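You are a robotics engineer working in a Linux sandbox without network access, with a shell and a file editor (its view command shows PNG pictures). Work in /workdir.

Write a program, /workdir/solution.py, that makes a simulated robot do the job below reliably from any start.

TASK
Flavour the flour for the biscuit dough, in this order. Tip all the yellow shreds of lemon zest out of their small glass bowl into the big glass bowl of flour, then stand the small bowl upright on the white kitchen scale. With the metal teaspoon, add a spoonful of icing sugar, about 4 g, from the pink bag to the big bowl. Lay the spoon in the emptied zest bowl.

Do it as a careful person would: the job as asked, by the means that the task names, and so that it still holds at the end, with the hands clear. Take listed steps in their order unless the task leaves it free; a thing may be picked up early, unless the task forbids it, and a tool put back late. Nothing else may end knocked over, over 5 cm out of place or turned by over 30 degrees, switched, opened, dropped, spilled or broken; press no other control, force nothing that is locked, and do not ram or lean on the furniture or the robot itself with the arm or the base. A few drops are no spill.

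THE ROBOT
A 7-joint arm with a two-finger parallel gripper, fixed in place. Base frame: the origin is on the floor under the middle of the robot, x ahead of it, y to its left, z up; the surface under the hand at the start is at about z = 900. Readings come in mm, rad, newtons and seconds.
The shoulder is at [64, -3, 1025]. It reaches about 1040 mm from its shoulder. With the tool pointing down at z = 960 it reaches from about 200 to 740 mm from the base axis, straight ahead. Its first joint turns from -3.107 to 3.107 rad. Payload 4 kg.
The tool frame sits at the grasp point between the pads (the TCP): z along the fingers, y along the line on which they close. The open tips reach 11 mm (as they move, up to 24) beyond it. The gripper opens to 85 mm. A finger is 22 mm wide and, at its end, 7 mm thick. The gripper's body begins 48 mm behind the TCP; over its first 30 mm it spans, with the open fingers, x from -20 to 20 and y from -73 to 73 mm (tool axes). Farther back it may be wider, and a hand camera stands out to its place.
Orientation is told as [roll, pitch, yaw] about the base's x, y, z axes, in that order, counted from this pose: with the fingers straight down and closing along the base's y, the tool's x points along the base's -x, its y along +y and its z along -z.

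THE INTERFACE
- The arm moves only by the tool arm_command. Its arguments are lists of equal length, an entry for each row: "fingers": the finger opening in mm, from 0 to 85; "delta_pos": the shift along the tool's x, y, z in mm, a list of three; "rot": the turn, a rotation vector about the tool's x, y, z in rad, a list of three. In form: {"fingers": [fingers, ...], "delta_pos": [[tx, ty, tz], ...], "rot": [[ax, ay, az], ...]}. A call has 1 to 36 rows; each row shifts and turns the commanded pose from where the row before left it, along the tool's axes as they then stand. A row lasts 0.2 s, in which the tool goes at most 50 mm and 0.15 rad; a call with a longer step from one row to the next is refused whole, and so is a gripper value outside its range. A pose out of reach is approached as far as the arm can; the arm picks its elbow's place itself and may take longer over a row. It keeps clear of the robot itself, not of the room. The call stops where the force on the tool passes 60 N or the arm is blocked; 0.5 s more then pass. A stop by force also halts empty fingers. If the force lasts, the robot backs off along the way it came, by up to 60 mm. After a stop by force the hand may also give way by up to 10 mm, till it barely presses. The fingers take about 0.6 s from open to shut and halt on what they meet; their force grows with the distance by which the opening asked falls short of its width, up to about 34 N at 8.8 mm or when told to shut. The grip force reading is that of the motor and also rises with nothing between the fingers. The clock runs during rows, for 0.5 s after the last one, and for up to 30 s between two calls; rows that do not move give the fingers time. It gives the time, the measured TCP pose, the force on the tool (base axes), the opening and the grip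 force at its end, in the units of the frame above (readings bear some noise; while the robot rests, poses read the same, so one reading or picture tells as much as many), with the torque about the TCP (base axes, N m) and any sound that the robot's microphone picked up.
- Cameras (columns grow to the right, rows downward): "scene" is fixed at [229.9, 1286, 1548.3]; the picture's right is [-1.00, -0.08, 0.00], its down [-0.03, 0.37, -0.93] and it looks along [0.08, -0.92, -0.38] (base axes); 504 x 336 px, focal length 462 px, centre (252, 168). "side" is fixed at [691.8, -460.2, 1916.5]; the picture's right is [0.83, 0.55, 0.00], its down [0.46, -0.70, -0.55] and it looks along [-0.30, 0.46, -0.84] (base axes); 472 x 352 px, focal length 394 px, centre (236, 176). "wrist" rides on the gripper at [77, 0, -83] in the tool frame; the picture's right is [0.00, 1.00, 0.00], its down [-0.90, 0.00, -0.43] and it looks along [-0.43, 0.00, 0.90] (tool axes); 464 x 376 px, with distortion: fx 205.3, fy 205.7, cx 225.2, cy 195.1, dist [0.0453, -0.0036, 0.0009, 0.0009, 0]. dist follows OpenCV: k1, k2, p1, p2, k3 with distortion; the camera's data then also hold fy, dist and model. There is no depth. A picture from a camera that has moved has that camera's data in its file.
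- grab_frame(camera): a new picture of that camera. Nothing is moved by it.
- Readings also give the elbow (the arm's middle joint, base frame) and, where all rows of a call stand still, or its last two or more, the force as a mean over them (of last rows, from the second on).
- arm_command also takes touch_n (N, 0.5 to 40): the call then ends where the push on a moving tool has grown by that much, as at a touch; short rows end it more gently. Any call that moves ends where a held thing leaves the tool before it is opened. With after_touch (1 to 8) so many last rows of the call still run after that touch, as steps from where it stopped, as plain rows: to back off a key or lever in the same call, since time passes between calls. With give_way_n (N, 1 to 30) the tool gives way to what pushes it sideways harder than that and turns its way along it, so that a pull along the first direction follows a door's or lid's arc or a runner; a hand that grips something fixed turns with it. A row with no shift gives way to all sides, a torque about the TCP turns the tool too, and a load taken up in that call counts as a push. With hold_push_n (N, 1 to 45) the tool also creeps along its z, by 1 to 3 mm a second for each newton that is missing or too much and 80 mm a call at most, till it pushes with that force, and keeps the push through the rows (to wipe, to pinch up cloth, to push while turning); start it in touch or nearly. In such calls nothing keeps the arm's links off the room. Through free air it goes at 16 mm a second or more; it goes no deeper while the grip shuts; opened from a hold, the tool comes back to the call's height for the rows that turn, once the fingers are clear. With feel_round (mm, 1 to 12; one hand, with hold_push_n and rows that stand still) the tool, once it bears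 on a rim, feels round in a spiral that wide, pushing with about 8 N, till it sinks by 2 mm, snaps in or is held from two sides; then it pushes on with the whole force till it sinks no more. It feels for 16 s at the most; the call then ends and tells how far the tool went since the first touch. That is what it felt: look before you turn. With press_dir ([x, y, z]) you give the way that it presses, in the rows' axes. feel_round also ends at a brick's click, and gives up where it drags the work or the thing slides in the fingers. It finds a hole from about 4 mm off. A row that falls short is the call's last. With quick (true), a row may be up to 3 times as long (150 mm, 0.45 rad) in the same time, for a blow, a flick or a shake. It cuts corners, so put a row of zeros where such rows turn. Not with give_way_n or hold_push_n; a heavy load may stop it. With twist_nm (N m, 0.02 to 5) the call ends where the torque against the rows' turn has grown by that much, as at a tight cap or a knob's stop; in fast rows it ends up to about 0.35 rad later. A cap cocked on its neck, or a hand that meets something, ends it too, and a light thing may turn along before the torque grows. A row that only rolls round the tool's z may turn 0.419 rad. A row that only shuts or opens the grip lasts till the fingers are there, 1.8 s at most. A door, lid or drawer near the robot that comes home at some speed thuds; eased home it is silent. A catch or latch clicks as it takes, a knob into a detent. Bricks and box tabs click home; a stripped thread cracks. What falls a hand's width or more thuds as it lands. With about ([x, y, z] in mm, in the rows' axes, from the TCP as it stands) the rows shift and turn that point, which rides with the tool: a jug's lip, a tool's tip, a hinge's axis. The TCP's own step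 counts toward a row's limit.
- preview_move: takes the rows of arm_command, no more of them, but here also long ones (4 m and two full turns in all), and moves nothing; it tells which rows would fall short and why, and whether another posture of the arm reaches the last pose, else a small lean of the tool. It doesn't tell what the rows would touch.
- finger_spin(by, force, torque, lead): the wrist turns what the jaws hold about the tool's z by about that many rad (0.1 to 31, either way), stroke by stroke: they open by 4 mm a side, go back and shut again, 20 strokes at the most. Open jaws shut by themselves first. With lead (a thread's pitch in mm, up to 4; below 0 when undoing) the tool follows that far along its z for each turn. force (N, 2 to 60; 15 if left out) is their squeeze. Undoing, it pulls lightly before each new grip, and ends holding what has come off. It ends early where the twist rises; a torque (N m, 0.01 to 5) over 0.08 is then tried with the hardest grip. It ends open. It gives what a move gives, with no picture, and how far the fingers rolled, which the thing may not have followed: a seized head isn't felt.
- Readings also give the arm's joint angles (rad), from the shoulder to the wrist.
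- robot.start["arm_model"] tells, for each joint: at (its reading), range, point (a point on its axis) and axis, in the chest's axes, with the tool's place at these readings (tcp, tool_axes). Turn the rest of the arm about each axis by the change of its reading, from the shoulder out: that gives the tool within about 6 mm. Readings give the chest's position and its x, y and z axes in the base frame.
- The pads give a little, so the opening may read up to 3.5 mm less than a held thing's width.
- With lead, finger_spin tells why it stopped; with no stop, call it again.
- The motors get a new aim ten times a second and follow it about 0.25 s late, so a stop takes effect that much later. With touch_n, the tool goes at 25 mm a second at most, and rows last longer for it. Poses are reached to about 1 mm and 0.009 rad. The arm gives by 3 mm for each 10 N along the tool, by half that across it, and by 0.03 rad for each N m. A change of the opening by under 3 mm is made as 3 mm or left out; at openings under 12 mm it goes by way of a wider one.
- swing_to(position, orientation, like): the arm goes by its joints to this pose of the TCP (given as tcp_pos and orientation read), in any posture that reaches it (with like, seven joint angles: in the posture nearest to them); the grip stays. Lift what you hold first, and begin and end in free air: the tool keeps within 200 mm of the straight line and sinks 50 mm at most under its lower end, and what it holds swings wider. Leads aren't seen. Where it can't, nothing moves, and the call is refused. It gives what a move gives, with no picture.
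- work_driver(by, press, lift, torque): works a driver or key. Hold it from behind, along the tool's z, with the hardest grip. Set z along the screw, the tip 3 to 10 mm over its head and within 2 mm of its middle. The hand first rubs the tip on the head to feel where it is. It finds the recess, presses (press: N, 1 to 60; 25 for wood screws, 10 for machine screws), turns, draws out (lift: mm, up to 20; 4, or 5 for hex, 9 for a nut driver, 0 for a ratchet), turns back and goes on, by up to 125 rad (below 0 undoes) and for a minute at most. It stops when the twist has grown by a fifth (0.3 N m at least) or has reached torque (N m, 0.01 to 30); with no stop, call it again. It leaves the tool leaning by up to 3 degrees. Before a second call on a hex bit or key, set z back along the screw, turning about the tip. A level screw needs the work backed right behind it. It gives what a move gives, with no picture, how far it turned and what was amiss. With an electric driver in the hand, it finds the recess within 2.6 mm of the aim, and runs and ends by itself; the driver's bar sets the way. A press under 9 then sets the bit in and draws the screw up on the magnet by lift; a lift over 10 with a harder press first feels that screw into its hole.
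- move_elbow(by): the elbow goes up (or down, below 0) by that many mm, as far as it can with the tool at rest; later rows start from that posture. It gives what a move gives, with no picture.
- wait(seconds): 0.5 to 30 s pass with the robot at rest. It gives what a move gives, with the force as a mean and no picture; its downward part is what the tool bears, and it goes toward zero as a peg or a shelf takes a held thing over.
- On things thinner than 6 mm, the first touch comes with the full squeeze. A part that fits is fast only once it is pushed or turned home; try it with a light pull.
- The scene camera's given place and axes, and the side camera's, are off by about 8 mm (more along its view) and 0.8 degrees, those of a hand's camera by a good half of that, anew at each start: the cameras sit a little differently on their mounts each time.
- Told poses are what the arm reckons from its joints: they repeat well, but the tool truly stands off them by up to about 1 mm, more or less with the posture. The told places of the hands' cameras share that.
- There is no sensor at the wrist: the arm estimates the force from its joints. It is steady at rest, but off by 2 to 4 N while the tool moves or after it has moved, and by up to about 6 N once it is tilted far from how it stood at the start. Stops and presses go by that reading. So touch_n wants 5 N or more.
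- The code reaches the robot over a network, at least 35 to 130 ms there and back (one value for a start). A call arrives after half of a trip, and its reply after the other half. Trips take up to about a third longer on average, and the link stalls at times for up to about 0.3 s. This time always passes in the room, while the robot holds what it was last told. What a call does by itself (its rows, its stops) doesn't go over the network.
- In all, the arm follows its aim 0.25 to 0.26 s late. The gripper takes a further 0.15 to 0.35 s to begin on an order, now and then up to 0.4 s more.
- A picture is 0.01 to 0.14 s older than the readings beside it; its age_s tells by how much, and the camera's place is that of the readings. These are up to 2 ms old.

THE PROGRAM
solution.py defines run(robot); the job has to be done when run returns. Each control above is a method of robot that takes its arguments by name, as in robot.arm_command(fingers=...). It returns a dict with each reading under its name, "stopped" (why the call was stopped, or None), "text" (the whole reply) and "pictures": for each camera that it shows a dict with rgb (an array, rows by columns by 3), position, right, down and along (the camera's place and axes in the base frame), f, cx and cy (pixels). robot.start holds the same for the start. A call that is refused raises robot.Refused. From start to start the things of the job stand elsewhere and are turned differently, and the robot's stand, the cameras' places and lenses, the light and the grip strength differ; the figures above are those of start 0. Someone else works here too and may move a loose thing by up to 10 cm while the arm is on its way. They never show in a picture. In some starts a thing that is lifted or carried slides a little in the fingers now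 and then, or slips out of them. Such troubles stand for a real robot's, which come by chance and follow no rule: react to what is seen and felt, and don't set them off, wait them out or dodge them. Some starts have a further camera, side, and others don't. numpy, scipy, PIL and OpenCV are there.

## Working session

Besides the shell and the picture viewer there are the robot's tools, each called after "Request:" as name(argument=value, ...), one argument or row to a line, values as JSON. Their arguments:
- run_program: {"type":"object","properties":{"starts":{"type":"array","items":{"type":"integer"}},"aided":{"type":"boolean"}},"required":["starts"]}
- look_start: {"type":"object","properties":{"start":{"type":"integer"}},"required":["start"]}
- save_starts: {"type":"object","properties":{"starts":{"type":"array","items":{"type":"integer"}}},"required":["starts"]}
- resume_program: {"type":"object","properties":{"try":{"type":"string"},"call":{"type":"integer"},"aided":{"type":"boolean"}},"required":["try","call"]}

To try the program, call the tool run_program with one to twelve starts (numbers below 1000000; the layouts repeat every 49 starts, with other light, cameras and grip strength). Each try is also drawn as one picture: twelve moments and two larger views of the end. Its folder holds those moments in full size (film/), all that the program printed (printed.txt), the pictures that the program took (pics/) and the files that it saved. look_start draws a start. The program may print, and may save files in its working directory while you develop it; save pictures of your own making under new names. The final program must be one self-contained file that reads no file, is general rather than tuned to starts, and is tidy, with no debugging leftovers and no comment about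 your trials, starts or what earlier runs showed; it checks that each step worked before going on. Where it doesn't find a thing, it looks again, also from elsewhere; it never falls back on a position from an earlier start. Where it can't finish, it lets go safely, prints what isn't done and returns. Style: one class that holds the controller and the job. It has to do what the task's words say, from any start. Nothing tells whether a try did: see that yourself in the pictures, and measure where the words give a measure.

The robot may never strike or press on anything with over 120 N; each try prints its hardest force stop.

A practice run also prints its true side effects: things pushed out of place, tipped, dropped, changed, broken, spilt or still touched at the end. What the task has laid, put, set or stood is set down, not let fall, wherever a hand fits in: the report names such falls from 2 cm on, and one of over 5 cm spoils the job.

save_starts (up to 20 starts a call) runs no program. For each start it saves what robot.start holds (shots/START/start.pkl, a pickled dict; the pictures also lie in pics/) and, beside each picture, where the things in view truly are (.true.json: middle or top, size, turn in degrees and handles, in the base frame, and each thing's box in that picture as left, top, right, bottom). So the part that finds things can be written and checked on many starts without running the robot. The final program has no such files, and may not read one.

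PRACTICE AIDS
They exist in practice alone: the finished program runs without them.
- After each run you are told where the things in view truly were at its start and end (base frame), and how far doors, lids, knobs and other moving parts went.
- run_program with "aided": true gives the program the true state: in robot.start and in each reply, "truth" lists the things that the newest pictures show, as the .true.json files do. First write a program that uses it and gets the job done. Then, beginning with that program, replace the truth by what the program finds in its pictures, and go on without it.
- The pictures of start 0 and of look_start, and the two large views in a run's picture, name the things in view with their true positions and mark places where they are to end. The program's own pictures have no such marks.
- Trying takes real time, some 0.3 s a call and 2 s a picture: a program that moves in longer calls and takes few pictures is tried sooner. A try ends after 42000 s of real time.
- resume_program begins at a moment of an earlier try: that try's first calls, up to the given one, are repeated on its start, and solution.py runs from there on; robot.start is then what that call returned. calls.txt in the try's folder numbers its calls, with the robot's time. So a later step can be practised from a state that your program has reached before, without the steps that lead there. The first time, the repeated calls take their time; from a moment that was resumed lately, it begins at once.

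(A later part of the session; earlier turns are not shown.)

Request:
run_program(
  starts=[5,6,7,8,9,11],
  aided=true,
)

```text
start 5: the program crashed; ended at 125 s after 66 calls; force stops 0; side effects: none; picture: runs/019_start5/film.png
truly, at the start (base frame, mm): zest bowl middle [364.0, 97.0, 933.0], turned -85.0 degrees; glass mixing bowl middle [530.0, -130.0, 959.0], turned -90.0 degrees; kitchen scale pan top [703.0, 106.0, 918.0], turned -87.0 degrees; teaspoon middle [468.0, 357.0, 907.0], turned 119.0 degrees; bag of icing sugar middle [396.0, -325.0, 969.0], turned -82.0 degrees; kitchen scale tare button middle [602.0, 45.0, 919.0], slid to -0.0 (shut 0.0, open 2.0)
truly, at the end (base frame, mm): zest bowl middle [719.0, 122.0, 951.0], turned -150.0 degrees; glass mixing bowl middle [530.0, -130.0, 959.0], turned -90.0 degrees; kitchen scale pan top [703.0, 106.0, 918.0], turned -87.0 degrees; teaspoon middle [479.0, 341.0, 907.0], turned 119.0 degrees; bag of icing sugar middle [396.0, -325.0, 969.0], turned -82.0 degrees; biscuit dough middle [650.0, 450.0, 912.0]; pastry brush middle [700.0, 310.0, 906.0], turned -2.0 degrees; kitchen scale middle [685.0, 105.0, 909.0], turned -87.0 degrees; kitchen scale tare button middle [602.0, 45.0, 919.0], slid to -0.0 (shut 0.0, open 2.0); ring biscuit middle [848.0, 390.0, 909.0], turned -5.0 degrees; ring biscuit middle [848.0, 439.0, 909.0], turned -22.0 degrees; rolling pin middle [775.0, 585.0, 928.0], turned 0.0 degrees; round biscuit middle [890.0, 366.0, 909.0], turned -90.0 degrees; biscuit plate middle [890.0, 415.0, 912.0], turned -90.0 degrees; ring biscuit middle [890.0, 463.0, 909.0], turned -39.0 degrees
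truly, parts that move: kitchen scale tare button slides from 0 (shut) to 2 (open) mm: -0 at the start, -0 to -0 on the way, -0 at the end; top baking unit drawer slides from 0 (shut) to 475 (open) mm: 0 at the start, 0 to 0 on the way, 0 at the end
0], 'size': [140.0, 29.0, 14.0], 'yaw': 119.0, 'tilt': 0, 'foot_top_z': [900.0, 914.0], 'handles': [[477.0, 340.0, 907.0]]}
59 arm_c t117 [484. 328. 934.] F [1.9, -0.5, 0.3] w 24.0 q [ 0.5   0.62 -0.02  1.39 -0.27  1.14  1.68]    add_sugar/take_spoon/move
60 arm_c t120 [484. 328. 926.] F [0.7, -1.1, 0.7] w 24.0 q [ 0.49  0.63 -0.02  1.4  -0.27  1.12  1.68]  stopped in row 10: the force on the tool changed by as much   add_sugar/take_spoon/move
61 arm_c t121 [484. 328. 926.] F [0.9, -1.1, 0.1] w 24.0 q [ 0.49  0.63 -0.02  1.4  -0.27  1.12  1.68]    add_sugar/take_spoon/move
63 arm_c t122 [484. 328. 926.] F [0.2, -1.6, 0.5] w 8.3 q [ 0.49  0.63 -0.02  1.4  -0.27  1.12  1.68]    add_sugar/take_spoon/fingers/move
64 arm_c t124 [484. 329. 962.] F [-0.2, -0.8, -2.9] w 8.3 q [ 0.49  0.6  -0.03  1.34 -0.26  1.21  1.65]    add_sugar/take_spoon/move
spoon in hand: off [-0.2 -0.2 -0.6] true {'name': 'teaspoon', 'centre': [468.0, 357.0, 942.0], 'size': [140.0, 29.0, 14.0], 'yaw': 119.0, 'tilt': 1, 'foot_top_z': [935.0, 950.0], 'handles': [[477.0, 340.0, 942.0]]} believed tilt 0.2 yaw 119.0
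66 arm_c t126 [ 484.  329. 1034.] F [1.8, -1.5, -2.4] w 0.0 q [ 0.48  0.47 -0.04  1.32 -0.26  1.25  1.65]  stopped in row 3: the held thing left the tool; the commande  add_sugar/scoop/begin/rise/move
Traceback (most recent call last):
  File "solution.py", line 622, in run
    Weigher(Spy(robot)).work()
    ~~~~~~~~~~~~~~~~~~~~~~~~^^
  File "solution.py", line 614, in work
    self.add_sugar()
    ~~~~~~~~~~~~~~^^
  File "solution.py", line 481, in add_sugar
    heading, level = self.scoop()
                     ~~~~~~~~~~^^
  File "solution.py", line 459, in scoop
    offset, level = self.begin(ways, but="bag")
                    ~~~~~~~~~~^^^^^^^^^^^^^^^^^
  File "solution.py", line 272, in begin
    self.rise(height)
    ~~~~~~~~~^^^^^^^^
  File "solution.py", line 253, in rise
    self.move(*self.forward(self.climb(np.array(self.reading["joint angles"]), height))[0][1:])
    ~~~~~~~~~^^^^^^^^^^^^^^^^^^^^^^^^^^^^^^^^^^^^^^^^^^^^^^^^^^^^^^^^^^^^^^^^^^^^^^^^^^^^^^^^^^
  File "solution.py", line 222, in move
    raise RuntimeError(why or "a pose was out of reach")
RuntimeError: stopped in row 3: the held thing left the tool; the commanded pose is now the measured one

start 6: the program ran to its end; ended at 202 s after 110 calls; force stops 0; side effects: none; picture: runs/019_start6/film.png
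truly, at the start (base frame, mm): zest bowl middle [394.0, 86.0, 933.0], turned -133.0 degrees; glass mixing bowl middle [530.0, -180.0, 959.0], turned -90.0 degrees; kitchen scale pan top [703.0, 56.0, 918.0], turned -87.0 degrees; teaspoon middle [418.0, 377.0, 907.0], turned -53.0 degrees; bag of icing sugar middle [382.0, -398.0, 969.0], turned -150.0 degrees
truly, at the end (base frame, mm): zest bowl middle [706.0, 58.0, 951.0], turned 155.0 degrees; glass mixing bowl middle [530.0, -180.0, 959.0], turned -90.0 degrees; kitchen scale pan top [703.0, 56.0, 918.0], turned -87.0 degrees; teaspoon middle [715.0, 74.0, 960.0], turned -121.0 degrees; bag of icing sugar middle [382.0, -398.0, 969.0], turned -150.0 degrees; kitchen scale middle [685.0, 55.0, 909.0], turned -87.0 degrees; kitchen scale tare button middle [602.0, -5.0, 919.0], slid to -0.0 (shut 0.0, open 2.0); pastry brush middle [700.0, 260.0, 906.0], turned -2.0 degrees; icing bowl middle [905.0, 145.0, 927.0], turned -90.0 degrees; filling bowl middle [900.0, 0.0, 927.0], turned -90.0 degrees; biscuit dough middle [650.0, 400.0, 912.0]; ring biscuit middle [848.0, 340.0, 909.0], turned -5.0 degrees; round biscuit middle [890.0, 316.0, 909.0], turned -90.0 degrees
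truly, parts that move: kitchen scale tare button slides from 0 (shut) to 2 (open) mm: -0 at the start, -0 to -0 on the way, -0 at the end; cooker front left knob turns from 180 (shut) to 0 (open) degrees: 180 at the start, 180 to 180 on the way, 180 at the end
 -0.6] w 8.3 q [-1.72  0.69 -0.7   1.3  -0.54  1.4  -1.36]    extra/scoop/move
90 arm_c t178 [ 436. -367. 1086.] F [0.5, -2.3, 0.4] w 8.3 q [-0.97  0.55 -0.4   1.02  0.21  1.6  -1.99]    extra/scoop/move
91 arm_c t179 [ 436. -366. 1091.] F [0.7, -2.3, -0.6] w 8.3 q [-0.97  0.55 -0.4   1.    0.21  1.62 -1.98]    extra/scoop/move
93 arm_c t181 [ 438. -365. 1136.] F [2.5, -1.2, 0.7] w 8.3 q [-0.93  0.56 -0.38  0.83  0.21  1.77 -1.97]    extra/move
extra failed the arm has no way to do that
94 arm_c t182 [ 438. -365. 1200.] F [2.3, -0.4, -0.9] w 8.3 q [-0.93  0.46 -0.37  0.8   0.2   1.75 -1.96]    lay_spoon/begin/rise/move
95 swing t185 [ 724.   89. 1200.] F [3.7, -1.1, -1.6] w 8.3 q [-0.01  0.67 -0.04  0.51 -0.26  1.57 -2.13]    lay_spoon/begin/swing
96 arm_c t187 [ 723.   88. 1074.] F [0.7, -0.3, -0.2] w 8.3 q [ 0.    0.81 -0.02  0.58 -0.25  1.58 -2.13]    lay_spoon/begin/move
spoon in hand: off [-0.8 -0.3 -0.4] true {'name': 'teaspoon', 'centre': [714.0, 73.0, 1040.0], 'size': [140.0, 29.0, 14.0], 'yaw': -121.0, 'tilt': 33, 'foot_top_z': [996.0, 1084.0], 'handles': [[723.0, 88.0, 1050.0]]} believed tilt 33.0 yaw -120.1
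98 arm_c t188 [ 724.   89. 1014.] F [0.8, -0.5, 0.4] w 8.3 q [-0.    0.8  -0.02  0.8  -0.26  1.38 -2.08]    lay_spoon/move
99 arm_c t190 [724.  89. 998.] F [2.8, 0.7, 0.5] w 8.3 q [-0.    0.8  -0.02  0.84 -0.26  1.34 -2.07]    lay_spoon/move
101 arm_c t192 [724.  89. 998.] F [3.0, 0.8, 0.8] w 30.1 q [-0.    0.8  -0.02  0.84 -0.26  1.34 -2.07]    lay_spoon/let_go/fingers/move
103 arm_c t194 [ 724.   88. 1062.] F [1.7, -0.2, -1.9] w 30.1 q [ 0.    0.81 -0.01  0.63 -0.26  1.54 -2.12]    lay_spoon/withdraw/move
104 arm_c t195 [ 724.   88. 1063.] F [1.7, -0.1, -1.3] w 85.1 q [ 0.    0.81 -0.01  0.63 -0.26  1.54 -2.12]    lay_spoon/locate/move
105 arm_c t196 [ 723.   88. 1120.] F [1.1, 0.0, 0.5] w 85.1 q [ 0.    0.74 -0.01  0.61 -0.27  1.54 -2.12]    lay_spoon/locate/look_from/begin/rise/move
106 swing t198 [ 687.   87. 1120.] F [0.0, 0.1, 0.1] w 85.1 q [ 0.17  0.63 -0.02  0.76  0.09  1.5  -1.74]    lay_spoon/locate/look_from/begin/swing
107 swing t200 [ 658.   83. 1120.] F [2.9, -1.1, 0.8] w 85.1 q [ 0.33  0.57 -0.06  0.95  0.48  1.46 -1.37]    lay_spoon/locate/look_from/begin/swing
108 arm_c t201 [ 658.   83. 1082.] F [2.7, -1.6, -0.3] w 85.1 q [ 0.32  0.62 -0.06  0.97  0.47  1.46 -1.37]    lay_spoon/locate/look_from/begin/move
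110 arm_c t202 [ 658.   83. 1190.] F [2.2, -0.8, 0.7] w 85.1 q [ 0.34  0.48 -0.04  0.9   0.48  1.47 -1.36]    rise/move

start 7: the program ran to its end; ended at 226 s after 128 calls; force stops 0; side effects: none; picture: runs/019_start7/film.png
truly, at the start (base frame, mm): zest bowl middle [488.0, 226.0, 933.0], turned -39.0 degrees; glass mixing bowl middle [580.0, -130.0, 959.0], turned -90.0 degrees; kitchen scale pan top [753.0, 106.0, 918.0], turned -87.0 degrees; teaspoon middle [487.0, 472.0, 907.0], turned -118.0 degrees; bag of icing sugar middle [404.0, -352.0, 969.0], turned 146.0 degrees
truly, at the end (base frame, mm): zest bowl middle [758.0, 110.0, 951.0], turned -94.0 degrees; glass mixing bowl middle [580.0, -130.0, 959.0], turned -90.0 degrees; kitchen scale pan top [753.0, 106.0, 918.0], turned -87.0 degrees; teaspoon middle [769.0, 138.0, 963.0], turned -106.0 degrees; bag of icing sugar middle [404.0, -352.0, 969.0], turned 146.0 degrees; kitchen scale tare button middle [652.0, 45.0, 919.0], slid to -0.0 (shut 0.0, open 2.0); kitchen scale middle [735.0, 105.0, 909.0], turned -87.0 degrees; pastry brush middle [750.0, 310.0, 906.0], turned -2.0 degrees; filling bowl middle [950.0, 50.0, 927.0], turned -90.0 degrees; icing bowl middle [955.0, 195.0, 927.0], turned -90.0 degrees; biscuit dough middle [700.0, 450.0, 912.0]
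truly, parts that move: kitchen scale tare button slides from 0 (shut) to 2 (open) mm: -0 at the start, -0 to -0 on the way, -0 at the end; top baking unit drawer slides from 0 (shut) to 475 (open) mm: 0 at the start, 0 to 0 on the way, 0 at the end; right baking cupboard door turns from 0 (shut) to 108 (open) degrees: 0 at the start, 0 to 0 on the way, 0 at the end; cooker front left knob turns from 180 (shut) to 0 (open) degrees: 180 at the start, 180 to 180 on the way, 180 at the end
12 -0.03  0.87  2.17 -1.32  0.31 -1.59]    extra/scoop/move
108 arm_c t199 [ 450. -383. 1103.] F [1.5, -1.2, 0.2] w 7.2 q [-0.24  0.57  1.08  1.15 -0.6   1.53 -2.54]    extra/scoop/move
110 arm_c t201 [ 452. -384. 1148.] F [0.0, -1.3, -0.8] w 7.2 q [-0.3   0.57  1.07  0.99 -0.61  1.67 -2.59]    extra/move
extra failed the arm has no way to do that
111 arm_c t202 [ 452. -384. 1201.] F [2.0, -0.4, 1.5] w 7.2 q [-0.29  0.49  1.08  0.94 -0.61  1.67 -2.59]    lay_spoon/begin/rise/move
112 swing t204 [ 642. -143. 1201.] F [0.7, -1.1, 0.0] w 6.8 q [-0.08  0.53  0.52  0.74 -0.41  1.63 -2.32]    lay_spoon/begin/swing
113 swing t206 [ 764.  146. 1200.] F [0.0, -1.9, 1.6] w 6.8 q [ 0.11  0.71  0.01  0.48 -0.23  1.44 -2.03]    lay_spoon/begin/swing
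114 arm_c t208 [ 764.  145. 1074.] F [0.0, -1.8, 1.0] w 6.8 q [ 0.12  0.85  0.02  0.53 -0.22  1.46 -2.04]    lay_spoon/begin/move
spoon in hand: off [ 4.9 16.4  8.8] true {'name': 'teaspoon', 'centre': [768.0, 144.0, 1049.0], 'size': [140.0, 29.0, 14.0], 'yaw': -104.0, 'tilt': 38, 'foot_top_z': [1000.0, 1098.0], 'handles': [[772.0, 159.0, 1060.0]]} believed tilt 34.7 yaw -105.0
116 arm_c t210 [ 764.  144. 1013.] F [0.8, -0.4, 2.2] w 6.8 q [ 0.12  0.83  0.02  0.77 -0.23  1.25 -1.99]    lay_spoon/move
117 arm_c t212 [764. 144. 997.] F [-0.8, -0.6, 0.3] w 6.8 q [ 0.12  0.83  0.02  0.81 -0.23  1.2  -1.98]    lay_spoon/move
119 arm_c t214 [764. 145. 997.] F [-0.2, -0.5, 0.1] w 30.0 q [ 0.12  0.83  0.02  0.81 -0.23  1.21 -1.98]    lay_spoon/let_go/fingers/move
121 arm_c t216 [ 764.  145. 1063.] F [0.0, -0.4, 1.7] w 30.0 q [ 0.12  0.84  0.03  0.58 -0.23  1.42 -2.02]    lay_spoon/withdraw/move
122 arm_c t219 [ 764.  145. 1062.] F [0.3, -0.2, 2.0] w 85.1 q [ 0.12  0.84  0.03  0.58 -0.23  1.42 -2.02]    lay_spoon/locate/move
123 arm_c t220 [ 765.  144. 1118.] F [-0.2, 0.1, -1.7] w 85.1 q [ 0.12  0.78  0.03  0.56 -0.24  1.42 -2.02]    lay_spoon/locate/look_from/begin/rise/move
124 swing t222 [ 706.  137. 1120.] F [1.9, -0.2, -0.3] w 85.1 q [ 0.27  0.65  0.04  0.74  0.09  1.44 -1.68]    lay_spoon/locate/look_from/begin/swing
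125 swing t223 [ 652.  124. 1120.] F [0.8, -2.2, 0.1] w 85.1 q [ 0.41  0.57 -0.03  0.95  0.46  1.46 -1.36]    lay_spoon/locate/look_from/begin/swing
126 arm_c t225 [ 652.  124. 1082.] F [1.4, -0.2, 1.7] w 85.1 q [ 0.41  0.62 -0.03  0.97  0.45  1.45 -1.36]    lay_spoon/locate/look_from/begin/move
128 arm_c t226 [ 652.  124. 1190.] F [1.1, -0.6, -0.5] w 85.1 q [ 0.42  0.48 -0.01  0.9   0.46  1.46 -1.36]    rise/move

start 8: the program crashed; ended at 119 s after 66 calls; force stops 0; side effects: none; picture: runs/019_start8/film.png
truly, at the start (base frame, mm): zest bowl middle [433.0, 209.0, 933.0], turned -142.0 degrees; glass mixing bowl middle [580.0, -180.0, 959.0], turned -90.0 degrees; kitchen scale pan top [753.0, 56.0, 918.0], turned -87.0 degrees; teaspoon middle [459.0, 410.0, 907.0], turned -109.0 degrees; bag of icing sugar middle [483.0, -374.0, 969.0], turned 83.0 degrees
truly, at the end (base frame, mm): zest bowl middle [755.0, 58.0, 951.0], turned 146.0 degrees; glass mixing bowl middle [580.0, -180.0, 959.0], turned -90.0 degrees; kitchen scale pan top [753.0, 56.0, 918.0], turned -87.0 degrees; teaspoon middle [462.0, 446.0, 907.0], turned -104.0 degrees; bag of icing sugar middle [483.0, -374.0, 969.0], turned 83.0 degrees; biscuit dough middle [700.0, 400.0, 912.0]; unbaked ring biscuit middle [695.0, 690.0, 906.0], turned -67.0 degrees; pastry brush middle [750.0, 260.0, 906.0], turned -2.0 degrees; rolling pin middle [825.0, 535.0, 928.0], turned 0.0 degrees; unbaked ring biscuit middle [775.0, 692.0, 906.0], turned -21.0 degrees; unbaked round biscuit middle [695.0, 780.0, 906.0], turned -90.0 degrees
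truly, parts that move: kitchen scale tare button slides from 0 (shut) to 2 (open) mm: -0 at the start, -0 to -0 on the way, -0 at the end; top baking unit drawer slides from 0 (shut) to 475 (open) mm: 0 at the start, 0 to 0 on the way, 0 at the end
7.0], 'size': [140.0, 29.0, 14.0], 'yaw': -109.0, 'tilt': 0, 'foot_top_z': [900.0, 914.0], 'handles': [[465.0, 428.0, 907.0]]}
59 arm_c t111 [469. 440. 935.] F [0.2, 0.6, 0.2] w 23.9 q [ 0.87  1.03  0.03  0.56  0.08  1.79 -2.75]    add_sugar/take_spoon/move
60 arm_c t113 [470. 441. 926.] F [0.1, 1.3, 0.3] w 23.9 q [ 0.87  1.03  0.03  0.58  0.07  1.77 -2.75]  stopped in row 10: the force on the tool changed by as much   add_sugar/take_spoon/move
61 arm_c t114 [470. 441. 926.] F [0.3, 1.5, -0.3] w 23.9 q [ 0.87  1.03  0.03  0.58  0.07  1.77 -2.75]    add_sugar/take_spoon/move
63 arm_c t116 [470. 441. 926.] F [0.9, 1.3, 0.1] w 8.4 q [ 0.87  1.03  0.03  0.58  0.07  1.77 -2.75]    add_sugar/take_spoon/fingers/move
64 arm_c t117 [469. 441. 962.] F [-1.6, 0.6, -1.0] w 8.4 q [ 0.87  1.03  0.03  0.47  0.07  1.88 -2.74]    add_sugar/take_spoon/move
spoon in hand: off [ 0.1  0.  -0.7] true {'name': 'teaspoon', 'centre': [459.0, 410.0, 942.0], 'size': [140.0, 29.0, 14.0], 'yaw': -109.0, 'tilt': 1, 'foot_top_z': [935.0, 950.0], 'handles': [[465.0, 428.0, 942.0]]} believed tilt 0.2 yaw -108.8
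66 arm_c t119 [ 469.  441. 1060.] F [1.0, 1.3, -0.8] w 0.0 q [ 0.88  0.85  0.04  0.51  0.07  1.86 -2.69]  stopped in row 4: the held thing left the tool; the commande  add_sugar/scoop/begin/rise/move
Traceback (most recent call last):
  File "solution.py", line 622, in run
    Weigher(Spy(robot)).work()
    ~~~~~~~~~~~~~~~~~~~~~~~~^^
  File "solution.py", line 614, in work
    self.add_sugar()
    ~~~~~~~~~~~~~~^^
  File "solution.py", line 481, in add_sugar
    heading, level = self.scoop()
                     ~~~~~~~~~~^^
  File "solution.py", line 459, in scoop
    offset, level = self.begin(ways, but="bag")
                    ~~~~~~~~~~^^^^^^^^^^^^^^^^^
  File "solution.py", line 272, in begin
    self.rise(height)
    ~~~~~~~~~^^^^^^^^
  File "solution.py", line 253, in rise
    self.move(*self.forward(self.climb(np.array(self.reading["joint angles"]), height))[0][1:])
    ~~~~~~~~~^^^^^^^^^^^^^^^^^^^^^^^^^^^^^^^^^^^^^^^^^^^^^^^^^^^^^^^^^^^^^^^^^^^^^^^^^^^^^^^^^^
  File "solution.py", line 222, in move
    raise RuntimeError(why or "a pose was out of reach")
RuntimeError: stopped in row 4: the held thing left the tool; the commanded pose is now the measured one

start 9: the program ran to its end; ended at 220 s after 112 calls; force stops 0; side effects: none; picture: runs/019_start9/film.png
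truly, at the start (base frame, mm): zest bowl middle [335.0, 331.0, 933.0], turned 5.0 degrees; glass mixing bowl middle [480.0, -130.0, 959.0], turned -90.0 degrees; kitchen scale pan top [653.0, 106.0, 918.0], turned -87.0 degrees; teaspoon middle [308.0, 505.0, 907.0], turned -139.0 degrees; bag of icing sugar middle [287.0, -325.0, 969.0], turned -71.0 degrees; kitchen scale tare button middle [552.0, 45.0, 919.0], slid to -0.0 (shut 0.0, open 2.0)
truly, at the end (base frame, mm): zest bowl middle [657.0, 109.0, 951.0], turned -82.0 degrees; glass mixing bowl middle [480.0, -130.0, 959.0], turned -90.0 degrees; kitchen scale pan top [653.0, 106.0, 918.0], turned -87.0 degrees; teaspoon middle [671.0, 102.0, 959.0], turned 150.0 degrees; bag of icing sugar middle [287.0, -325.0, 969.0], turned -71.0 degrees; kitchen scale middle [635.0, 105.0, 909.0], turned -87.0 degrees; kitchen scale tare button middle [552.0, 45.0, 919.0], slid to -0.0 (shut 0.0, open 2.0); filling bowl middle [850.0, 50.0, 927.0], turned -90.0 degrees; icing bowl middle [855.0, 195.0, 927.0], turned -90.0 degrees; pastry brush middle [650.0, 310.0, 906.0], turned -2.0 degrees; lid middle [1030.0, 185.0, 1145.0], turned -80.0 degrees; open bag of flour middle [1025.0, 50.0, 994.0], turned -96.0 degrees; amaretto bottle middle [1030.0, 185.0, 1026.0], turned -80.0 degrees; round biscuit middle [840.0, 366.0, 909.0], turned -90.0 degrees; ring biscuit middle [798.0, 390.0, 909.0], turned -5.0 degrees
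truly, parts that move: kitchen scale tare button slides from 0 (shut) to 2 (open) mm: -0 at the start, -0 to -0 on the way, -0 at the end; top baking unit drawer slides from 0 (shut) to 475 (open) mm: 0 at the start, 0 to 0 on the way, 0 at the end; cooker front left knob turns from 180 (shut) to 0 (open) degrees: 180 at the start, 180 to 180 on the way, 180 at the end
0.55 -0.86  1.23  0.36  1.61  2.6 ]    extra/scoop/move
92 arm_c t191 [ 310. -390. 1077.] F [-0.3, -0.7, -2.4] w 8.4 q [-1.43  0.62 -0.84  1.09  0.36  1.76  2.6 ]    extra/scoop/move
94 arm_c t193 [ 309. -391. 1122.] F [0.3, -0.4, -2.1] w 8.4 q [-1.39  0.62 -0.83  0.94  0.36  1.9   2.62]    extra/move
extra failed the arm has no way to do that
95 arm_c t194 [ 310. -392. 1200.] F [1.1, 0.5, -2.3] w 8.4 q [-1.42  0.46 -0.84  0.9   0.37  1.85  2.63]    lay_spoon/begin/rise/move
96 swing t197 [ 532. -189. 1200.] F [-2.1, -0.5, -1.4] w 8.4 q [-0.58  0.38 -0.45  0.96  0.28  1.65  2.48]    lay_spoon/begin/swing
97 swing t200 [ 688.   91. 1200.] F [-0.3, 0.2, -0.9] w 8.4 q [ 0.23  0.48 -0.05  0.86  0.27  1.36  2.33]    lay_spoon/begin/swing
98 arm_c t202 [ 688.   91. 1073.] F [-0.1, -3.0, -1.6] w 8.4 q [ 0.22  0.63 -0.06  0.93  0.27  1.36  2.33]    lay_spoon/begin/move
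spoon in hand: off [ 0.2  0.9 -0.6] true {'name': 'teaspoon', 'centre': [673.0, 100.0, 1039.0], 'size': [140.0, 29.0, 14.0], 'yaw': 150.0, 'tilt': 33, 'foot_top_z': [994.0, 1083.0], 'handles': [[687.0, 92.0, 1049.0]]} believed tilt 33.1 yaw 150.2
100 arm_c t204 [ 687.   91. 1013.] F [-1.4, -0.8, -0.1] w 8.4 q [ 0.22  0.65 -0.06  1.1   0.28  1.19  2.28]    lay_spoon/move
101 arm_c t206 [688.  90. 997.] F [-0.6, 0.7, 0.9] w 8.4 q [ 0.22  0.65 -0.06  1.13  0.29  1.15  2.26]    lay_spoon/move
103 arm_c t208 [688.  91. 998.] F [-0.8, 0.7, 1.2] w 30.0 q [ 0.22  0.65 -0.06  1.13  0.29  1.15  2.26]    lay_spoon/let_go/fingers/move
105 arm_c t209 [ 687.   91. 1063.] F [-0.4, -1.1, 0.0] w 30.0 q [ 0.21  0.63 -0.08  0.96  0.28  1.33  2.31]    lay_spoon/withdraw/move
106 arm_c t211 [ 687.   91. 1063.] F [-0.5, -1.0, -0.1] w 85.3 q [ 0.21  0.63 -0.08  0.96  0.28  1.33  2.31]    lay_spoon/locate/move
107 arm_c t212 [ 686.   91. 1120.] F [-1.2, 0.3, -0.8] w 85.3 q [ 0.23  0.55 -0.04  0.95  0.26  1.33  2.32]    lay_spoon/locate/look_from/begin/rise/move
108 swing t215 [ 661.   81. 1120.] F [-0.4, 0.5, -0.7] w 85.3 q [ 0.08  0.52  0.01  0.98 -0.12  1.37  1.86]    lay_spoon/locate/look_from/begin/swing
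109 swing t217 [ 645.   77. 1119.] F [-0.9, -0.5, -0.7] w 85.3 q [-0.06  0.52  0.08  1.04 -0.49  1.42  1.38]    lay_spoon/locate/look_from/begin/swing
110 arm_c t218 [ 645.   77. 1081.] F [-0.7, -0.3, -1.4] w 85.3 q [-0.05  0.56  0.08  1.07 -0.48  1.41  1.38]    lay_spoon/locate/look_from/begin/move
112 arm_c t220 [ 644.   76. 1190.] F [0.4, -1.1, -0.8] w 85.3 q [-0.08  0.43  0.06  1.   -0.49  1.42  1.37]    rise/move

start 11: the program ran to its end; ended at 217 s after 109 calls; force stops 0; side effects: none; picture: runs/019_start11/film.png
truly, at the start (base frame, mm): zest bowl middle [393.0, 128.0, 933.0], turned -134.0 degrees; glass mixing bowl middle [530.0, -180.0, 959.0], turned -90.0 degrees; kitchen scale pan top [703.0, 56.0, 918.0], turned -87.0 degrees; teaspoon middle [430.0, 313.0, 907.0], turned 134.0 degrees; bag of icing sugar middle [420.0, -388.0, 969.0], turned 156.0 degrees; kitchen scale tare button middle [602.0, -4.0, 919.0], slid to -0.0 (shut 0.0, open 2.0)
truly, at the end (base frame, mm): zest bowl middle [706.0, 57.0, 951.0], turned 138.0 degrees; glass mixing bowl middle [530.0, -180.0, 959.0], turned -90.0 degrees; kitchen scale pan top [703.0, 56.0, 918.0], turned -87.0 degrees; teaspoon middle [718.0, 68.0, 959.0], turned -135.0 degrees; bag of icing sugar middle [420.0, -388.0, 969.0], turned 156.0 degrees; kitchen scale middle [685.0, 55.0, 909.0], turned -87.0 degrees; kitchen scale tare button middle [602.0, -4.0, 919.0], slid to -0.0 (shut 0.0, open 2.0); pastry brush middle [700.0, 260.0, 906.0], turned -2.0 degrees; icing bowl middle [905.0, 145.0, 927.0], turned -90.0 degrees; filling bowl middle [900.0, 0.0, 927.0], turned -90.0 degrees; biscuit dough middle [650.0, 400.0, 912.0]; lid middle [1080.0, 135.0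, 1145.0], turned -80.0 degrees; ring biscuit middle [848.0, 340.0, 909.0], turned -5.0 degrees; round biscuit middle [890.0, 316.0, 909.0], turned -90.0 degrees
truly, parts that move: kitchen scale tare button slides from 0 (shut) to 2 (open) mm: -0 at the start, -0 to -0 on the way, -0 at the end; top baking unit drawer slides from 0 (shut) to 475 (open) mm: 0 at the start, 0 to 0 on the way, 0 at the end; right baking cupboard door turns from 0 (shut) to 108 (open) degrees: 0 at the start, 0 to 0 on the way, 0 at the end; cooker front left knob turns from 180 (shut) to 0 (open) degrees: 180 at the start, 180 to 180 on the way, 180 at the end
 [-1.01  0.07  0.1   1.81 -0.93  0.69 -1.88]    extra/scoop/move
89 arm_c t185 [ 434. -395. 1094.] F [0.4, 0.2, -2.8] w 8.3 q [-1.05  0.14  0.07  2.   -1.31  0.59 -1.43]    extra/scoop/move
90 arm_c t192 [ 470. -412. 1102.] F [-0.3, -1.1, -2.6] w 8.3 q [-0.67  0.55  0.32  0.96 -0.25  1.5  -2.63]    extra/scoop/move
92 arm_c t194 [ 472. -412. 1147.] F [-0.5, -0.8, -2.9] w 8.3 q [-0.69  0.57  0.33  0.77 -0.26  1.66 -2.66]    extra/move
extra failed the arm has no way to do that
93 arm_c t195 [ 474. -412. 1200.] F [-0.4, -0.5, -3.4] w 8.3 q [-0.68  0.51  0.34  0.73 -0.27  1.66 -2.66]    lay_spoon/begin/rise/move
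94 swing t198 [ 731.   82. 1199.] F [-0.3, -0.7, -3.6] w 8.3 q [ 0.04  0.62  0.06  0.61 -0.27  1.47 -2.36]    lay_spoon/begin/swing
95 arm_c t200 [ 732.   82. 1074.] F [-0.2, -1.1, -2.5] w 8.3 q [ 0.04  0.76  0.07  0.68 -0.27  1.47 -2.36]    lay_spoon/begin/move
spoon in hand: off [-0.6 -0.7 -1.5] true {'name': 'teaspoon', 'centre': [719.0, 69.0, 1039.0], 'size': [140.0, 29.0, 14.0], 'yaw': -136.0, 'tilt': 33, 'foot_top_z': [995.0, 1083.0], 'handles': [[731.0, 81.0, 1049.0]]} believed tilt 33.1 yaw -135.0
97 arm_c t201 [ 731.   82. 1014.] F [-0.2, 0.2, -1.7] w 8.3 q [ 0.05  0.76  0.07  0.89 -0.28  1.28 -2.31]    lay_spoon/move
98 arm_c t203 [731.  82. 997.] F [0.5, -0.8, -1.9] w 8.3 q [ 0.05  0.76  0.07  0.93 -0.28  1.23 -2.3 ]    lay_spoon/move
100 arm_c t205 [731.  82. 997.] F [0.6, -0.8, -1.6] w 29.9 q [ 0.05  0.76  0.07  0.93 -0.28  1.23 -2.3 ]    lay_spoon/let_go/fingers/move
102 arm_c t207 [ 731.   81. 1063.] F [0.8, -1.3, -3.5] w 29.9 q [ 0.05  0.76  0.08  0.73 -0.28  1.44 -2.35]    lay_spoon/withdraw/move
103 arm_c t209 [ 731.   81. 1063.] F [1.0, -1.3, -3.4] w 85.3 q [ 0.05  0.76  0.08  0.73 -0.28  1.44 -2.35]    lay_spoon/locate/move
104 arm_c t210 [ 730.   82. 1119.] F [0.2, -0.9, -3.6] w 85.3 q [ 0.05  0.69  0.09  0.7  -0.28  1.44 -2.35]    lay_spoon/locate/look_from/begin/rise/move
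105 swing t212 [ 690.   82. 1120.] F [0.3, 1.0, -1.7] w 85.3 q [ 0.2   0.61  0.05  0.82  0.07  1.44 -1.84]    lay_spoon/locate/look_from/begin/swing
106 swing t214 [ 659.   83. 1120.] F [0.1, 0.5, -2.0] w 85.3 q [ 0.32  0.57 -0.06  0.95  0.48  1.46 -1.36]    lay_spoon/locate/look_from/begin/swing
107 arm_c t215 [ 659.   82. 1082.] F [-1.0, 1.0, -0.8] w 85.3 q [ 0.32  0.61 -0.06  0.98  0.47  1.44 -1.37]    lay_spoon/locate/look_from/begin/move
109 arm_c t217 [ 660.   82. 1190.] F [0.1, 0.8, -2.3] w 85.3 q [ 0.34  0.48 -0.04  0.92  0.48  1.45 -1.36]    rise/move
```

```bash
cd /workdir && ls runs | tail -8 && for s in 5 7 8; do echo == $s; grep -v grab runs/019_start$s/printed.txt | awk '{print}' | grep -E "w [0-9]\.[0-9] |spoon in hand|confirm" | sed -E 's/q \[[^]]*\]//' | cut -c1-170; done
```

```text
018_start3
018_start4
019_start11
019_start5
019_start6
019_start7
019_start8
019_start9
== 5
confirm bowl 0.0 {'name': 'zest bowl', 'centre': [364.0, 97.0, 933.0], 'size': [150.0, 150.0, 65.0], 'yaw': -85.0, 'tilt': 0, 'foot_top_z': [900.0, 965.0]}
24 arm_c t47 [304.  62. 958.] F [1.4, -1.1, 0.8] w 6.5     tip_zest/take_bowl/fingers/move
25 arm_c t48 [304.  62. 973.] F [0.0, -0.7, -6.6] w 6.0     tip_zest/take_bowl/move
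26 arm_c t50 [ 304.   62. 1115.] F [1.1, -0.3, -5.6] w 6.0     tip_zest/move
27 arm_c t54 [ 460. -206. 1115.] F [1.4, -0.6, -5.5] w 6.0     tip_zest/move
29 arm_c t61 [ 461.  -85. 1135.] F [-0.8, -2.6, -1.8] w 6.0     tip_zest/move
30 arm_c t62 [ 460.  -82. 1132.] F [-0.5, -1.1, -1.0] w 6.0     tip_zest/move
31 arm_c t65 [ 460.  -82. 1133.] F [-1.6, -0.8, -3.0] w 6.0     tip_zest/move
32 arm_c t70 [ 460. -206. 1115.] F [1.5, -1.4, -4.4] w 5.6     tip_zest/move
33 arm_c t74 [ 654.  155. 1110.] F [3.1, -0.9, -4.0] w 5.3     stand_bowl/move
35 arm_c t77 [654. 155. 999.] F [1.2, -1.1, -3.7] w 5.3     stand_bowl/move
36 arm_c t79 [654. 155. 986.] F [2.4, 0.8, -3.5] w 5.3   stopped in row 9: the force on the tool changed by as much a  stand_bowl/move
confirm spoon 0.0 {'name': 'teaspoon', 'centre': [468.0, 357.0, 907.0], 'size': [140.0, 29.0, 14.0], 'yaw': 119.0, 'tilt': 0, 'foot_top_z': [900.0, 914.0], 'handles': [[4
63 arm_c t122 [484. 328. 926.] F [0.2, -1.6, 0.5] w 8.3     add_sugar/take_spoon/fingers/move
64 arm_c t124 [484. 329. 962.] F [-0.2, -0.8, -2.9] w 8.3     add_sugar/take_spoon/move
spoon in hand: off [-0.2 -0.2 -0.6] true {'name': 'teaspoon', 'centre': [468.0, 357.0, 942.0], 'size': [140.0, 29.0, 14.0], 'yaw': 119.0, 'tilt': 1, 'foot_top_z': [935.0,
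66 arm_c t126 [ 484.  329. 1034.] F [1.8, -1.5, -2.4] w 0.0   stopped in row 3: the held thing left the tool; the commande  add_sugar/scoop/begin/rise/move
== 7
confirm bowl 0.0 {'name': 'zest bowl', 'centre': [488.0, 226.0, 933.0], 'size': [150.0, 150.0, 65.0], 'yaw': -39.0, 'tilt': 0, 'foot_top_z': [900.0, 965.0]}
24 arm_c t38 [421. 208. 958.] F [1.4, -0.5, 1.3] w 6.1     tip_zest/take_bowl/fingers/move
25 arm_c t39 [420. 208. 972.] F [0.2, -0.3, -3.9] w 6.1     tip_zest/take_bowl/move
26 arm_c t42 [ 420.  208. 1116.] F [1.1, -0.6, -1.6] w 6.1     tip_zest/move
27 arm_c t46 [ 509. -205. 1115.] F [0.9, -0.3, -1.5] w 6.1     tip_zest/move
29 arm_c t54 [ 510.  -88. 1138.] F [0.2, -0.7, -2.4] w 6.1     tip_zest/move
30 arm_c t55 [ 511.  -82. 1134.] F [0.3, -1.3, -1.3] w 6.1     tip_zest/move
31 arm_c t58 [ 511.  -82. 1133.] F [2.3, 0.1, -2.6] w 6.1     tip_zest/move
32 arm_c t63 [ 510. -206. 1115.] F [-0.1, -1.1, -2.3] w 6.1     tip_zest/move
33 arm_c t67 [ 704.  155. 1112.] F [0.3, -2.1, -1.5] w 6.1     stand_bowl/move
35 arm_c t69 [704. 154. 998.] F [0.1, -0.5, -0.9] w 6.1     stand_bowl/move
36 arm_c t72 [704. 156. 978.] F [1.3, 0.0, -0.5] w 5.7   stopped in row 14: the force on the tool changed by as much   stand_bowl/move
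confirm spoon 0.0 {'name': 'teaspoon', 'centre': [487.0, 472.0, 907.0], 'size': [140.0, 29.0, 14.0], 'yaw': -118.0, 'tilt': 0, 'foot_top_z': [900.0, 914.0], 'handles': [[
64 arm_c t119 [500. 496. 924.] F [0.0, -2.5, 7.3] w 8.0     add_sugar/take_spoon/fingers/move
65 arm_c t120 [499. 495. 955.] F [0.2, 0.0, 0.0] w 8.0     add_sugar/take_spoon/move
spoon in hand: off [ 0.  -0.9 -0. ] true {'name': 'teaspoon', 'centre': [487.0, 471.0, 938.0], 'size': [140.0, 29.0, 14.0], 'yaw': -118.0, 'tilt': 0, 'foot_top_z': [931.0
67 arm_c t123 [ 500.  496. 1198.] F [0.6, -0.7, 1.5] w 8.0     add_sugar/set_spoon_down/begin/rise/move
68 swing t126 [ 494.  251. 1200.] F [-1.3, 0.3, 2.0] w 8.0     add_sugar/set_spoon_down/begin/swing
69 arm_c t128 [495. 251. 969.] F [0.7, -0.7, 1.7] w 8.0     add_sugar/set_spoon_down/begin/move
70 arm_c t130 [495. 251. 934.] F [2.5, -0.4, 0.0] w 8.0     add_sugar/set_spoon_down/move
71 arm_c t132 [495. 251. 924.] F [-0.1, -1.0, 1.8] w 8.0   stopped in row 8: the force on the tool changed by as much a  add_sugar/set_spoon_down/move
confirm spoon 1.0 {'name': 'teaspoon', 'centre': [488.0, 225.0, 907.0], 'size': [140.0, 29.0, 14.0], 'yaw': -105.0, 'tilt': 0, 'foot_top_z': [900.0, 914.0], 'handles': [[
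83 arm_c t148 [497. 256. 926.] F [2.4, -1.1, 0.9] w 8.0     add_sugar/take_spoon/fingers/move
84 arm_c t149 [496. 256. 962.] F [1.8, -0.3, -0.2] w 8.0     add_sugar/take_spoon/move
spoon in hand: off [0.1 0.2 0.3] true {'name': 'teaspoon', 'centre': [488.0, 225.0, 943.0], 'size': [140.0, 29.0, 14.0], 'yaw': -105.0, 'tilt': 0, 'foot_top_z': [936.0, 9
86 arm_c t152 [ 496.  256. 1200.] F [1.0, -0.8, -1.1] w 8.0     add_sugar/scoop/begin/rise/move
87 swing t156 [ 446. -381. 1213.] F [0.8, -0.5, 0.3] w 8.0     add_sugar/scoop/begin/swing
spoon in hand: off [ 0.7 -0.9  2.5] true {'name': 'teaspoon', 'centre': [436.0, -375.0, 1180.0], 'size': [140.0, 29.0, 14.0], 'yaw': 146.0, 'tilt': 40, 'foot_top_z': [112
89 arm_c t158 [ 449. -383. 1102.] F [2.0, 0.3, 0.4] w 7.6     add_sugar/scoop/move
91 arm_c t160 [ 417. -360. 1165.] F [2.1, -2.1, -0.3] w 7.6     add_sugar/scoop/move
92 arm_c t162 [ 417. -361. 1095.] F [1.9, -0.9, 2.0] w 7.6     add_sugar/scoop/move
93 arm_c t169 [ 450. -383. 1102.] F [1.2, -0.1, 0.7] w 7.6     add_sugar/scoop/move
95 arm_c t175 [ 645. -117. 1112.] F [0.0, 0.4, -0.5] w 7.6     add_sugar/move
97 arm_c t179 [ 584. -129. 1104.] F [-0.3, -0.4, 0.9] w 7.6     add_sugar/move
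98 arm_c t180 [ 584. -130. 1104.] F [-0.1, -1.4, 1.1] w 7.6     add_sugar/move
99 arm_c t183 [ 645. -118. 1113.] F [-0.8, -0.4, 0.1] w 7.6     add_sugar/move
101 arm_c t184 [ 645. -119. 1201.] F [-0.9, 0.2, 1.3] w 7.6     extra/scoop/begin/rise/move
102 swing t186 [ 446. -381. 1213.] F [1.1, 0.0, -0.1] w 7.6     extra/scoop/begin/swing
spoon in hand: off [ 6.6 -4.3  7.6] true {'name': 'teaspoon', 'centre': [442.0, -378.0, 1185.0], 'size': [140.0, 29.0, 14.0], 'yaw': 146.0, 'tilt': 41, 'foot_top_z': [113
104 arm_c t188 [ 450. -383. 1102.] F [-0.6, -0.1, 0.6] w 7.6     extra/scoop/move
106 arm_c t190 [ 416. -361. 1164.] F [2.0, -1.6, 1.2] w 7.6     extra/scoop/move
107 arm_c t192 [ 417. -361. 1095.] F [0.6, -2.8, 0.1] w 7.6     extra/scoop/move
108 arm_c t199 [ 450. -383. 1103.] F [1.5, -1.2, 0.2] w 7.2     extra/scoop/move
110 arm_c t201 [ 452. -384. 1148.] F [0.0, -1.3, -0.8] w 7.2     extra/move
111 arm_c t202 [ 452. -384. 1201.] F [2.0, -0.4, 1.5] w 7.2     lay_spoon/begin/rise/move
112 swing t204 [ 642. -143. 1201.] F [0.7, -1.1, 0.0] w 6.8     lay_spoon/begin/swing
113 swing t206 [ 764.  146. 1200.] F [0.0, -1.9, 1.6] w 6.8     lay_spoon/begin/swing
114 arm_c t208 [ 764.  145. 1074.] F [0.0, -1.8, 1.0] w 6.8     lay_spoon/begin/move
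spoon in hand: off [ 4.9 16.4  8.8] true {'name': 'teaspoon', 'centre': [768.0, 144.0, 1049.0], 'size': [140.0, 29.0, 14.0], 'yaw': -104.0, 'tilt': 38, 'foot_top_z': [100
116 arm_c t210 [ 764.  144. 1013.] F [0.8, -0.4, 2.2] w 6.8     lay_spoon/move
117 arm_c t212 [764. 144. 997.] F [-0.8, -0.6, 0.3] w 6.8     lay_spoon/move
== 8
confirm bowl 0.0 {'name': 'zest bowl', 'centre': [433.0, 209.0, 933.0], 'size': [150.0, 150.0, 65.0], 'yaw': -142.0, 'tilt': 0, 'foot_top_z': [900.0, 965.0]}
24 arm_c t37 [372. 174. 957.] F [-0.6, -2.2, 1.9] w 6.1     tip_zest/take_bowl/fingers/move
25 arm_c t38 [372. 173. 972.] F [0.1, -3.9, -2.8] w 6.1     tip_zest/take_bowl/move
26 arm_c t40 [ 373.  174. 1115.] F [1.1, -1.4, -2.6] w 6.1     tip_zest/move
27 arm_c t45 [ 492. -235. 1115.] F [-0.6, -2.0, -4.1] w 6.1     tip_zest/move
29 arm_c t52 [ 524. -118. 1136.] F [-3.5, 1.0, -0.7] w 6.1     tip_zest/move
30 arm_c t53 [ 526. -115. 1133.] F [-3.2, 2.1, -3.3] w 6.1     tip_zest/move
31 arm_c t56 [ 525. -115. 1133.] F [-2.6, -0.2, -4.2] w 6.1     tip_zest/move
32 arm_c t61 [ 493. -234. 1114.] F [-0.3, -2.6, -3.5] w 6.1     tip_zest/move
33 arm_c t65 [ 704.  105. 1110.] F [0.3, -1.1, -5.4] w 6.1     stand_bowl/move
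35 arm_c t67 [704. 105. 997.] F [-1.0, -0.1, -3.4] w 6.1     stand_bowl/move
36 arm_c t70 [704. 105. 975.] F [-1.7, -0.3, -2.8] w 6.1   stopped in row 15: the force on the tool changed by as much   stand_bowl/move
confirm spoon 0.0 {'name': 'teaspoon', 'centre': [459.0, 410.0, 907.0], 'size': [140.0, 29.0, 14.0], 'yaw': -109.0, 'tilt': 0, 'foot_top_z': [900.0, 914.0], 'handles': [[
63 arm_c t116 [470. 441. 926.] F [0.9, 1.3, 0.1] w 8.4     add_sugar/take_spoon/fingers/move
64 arm_c t117 [469. 441. 962.] F [-1.6, 0.6, -1.0] w 8.4     add_sugar/take_spoon/move
spoon in hand: off [ 0.1  0.  -0.7] true {'name': 'teaspoon', 'centre': [459.0, 410.0, 942.0], 'size': [140.0, 29.0, 14.0], 'yaw': -109.0, 'tilt': 1, 'foot_top_z': [935.0
66 arm_c t119 [ 469.  441. 1060.] F [1.0, 1.3, -0.8] w 0.0   stopped in row 4: the held thing left the tool; the commande  add_sugar/scoop/begin/rise/move
```

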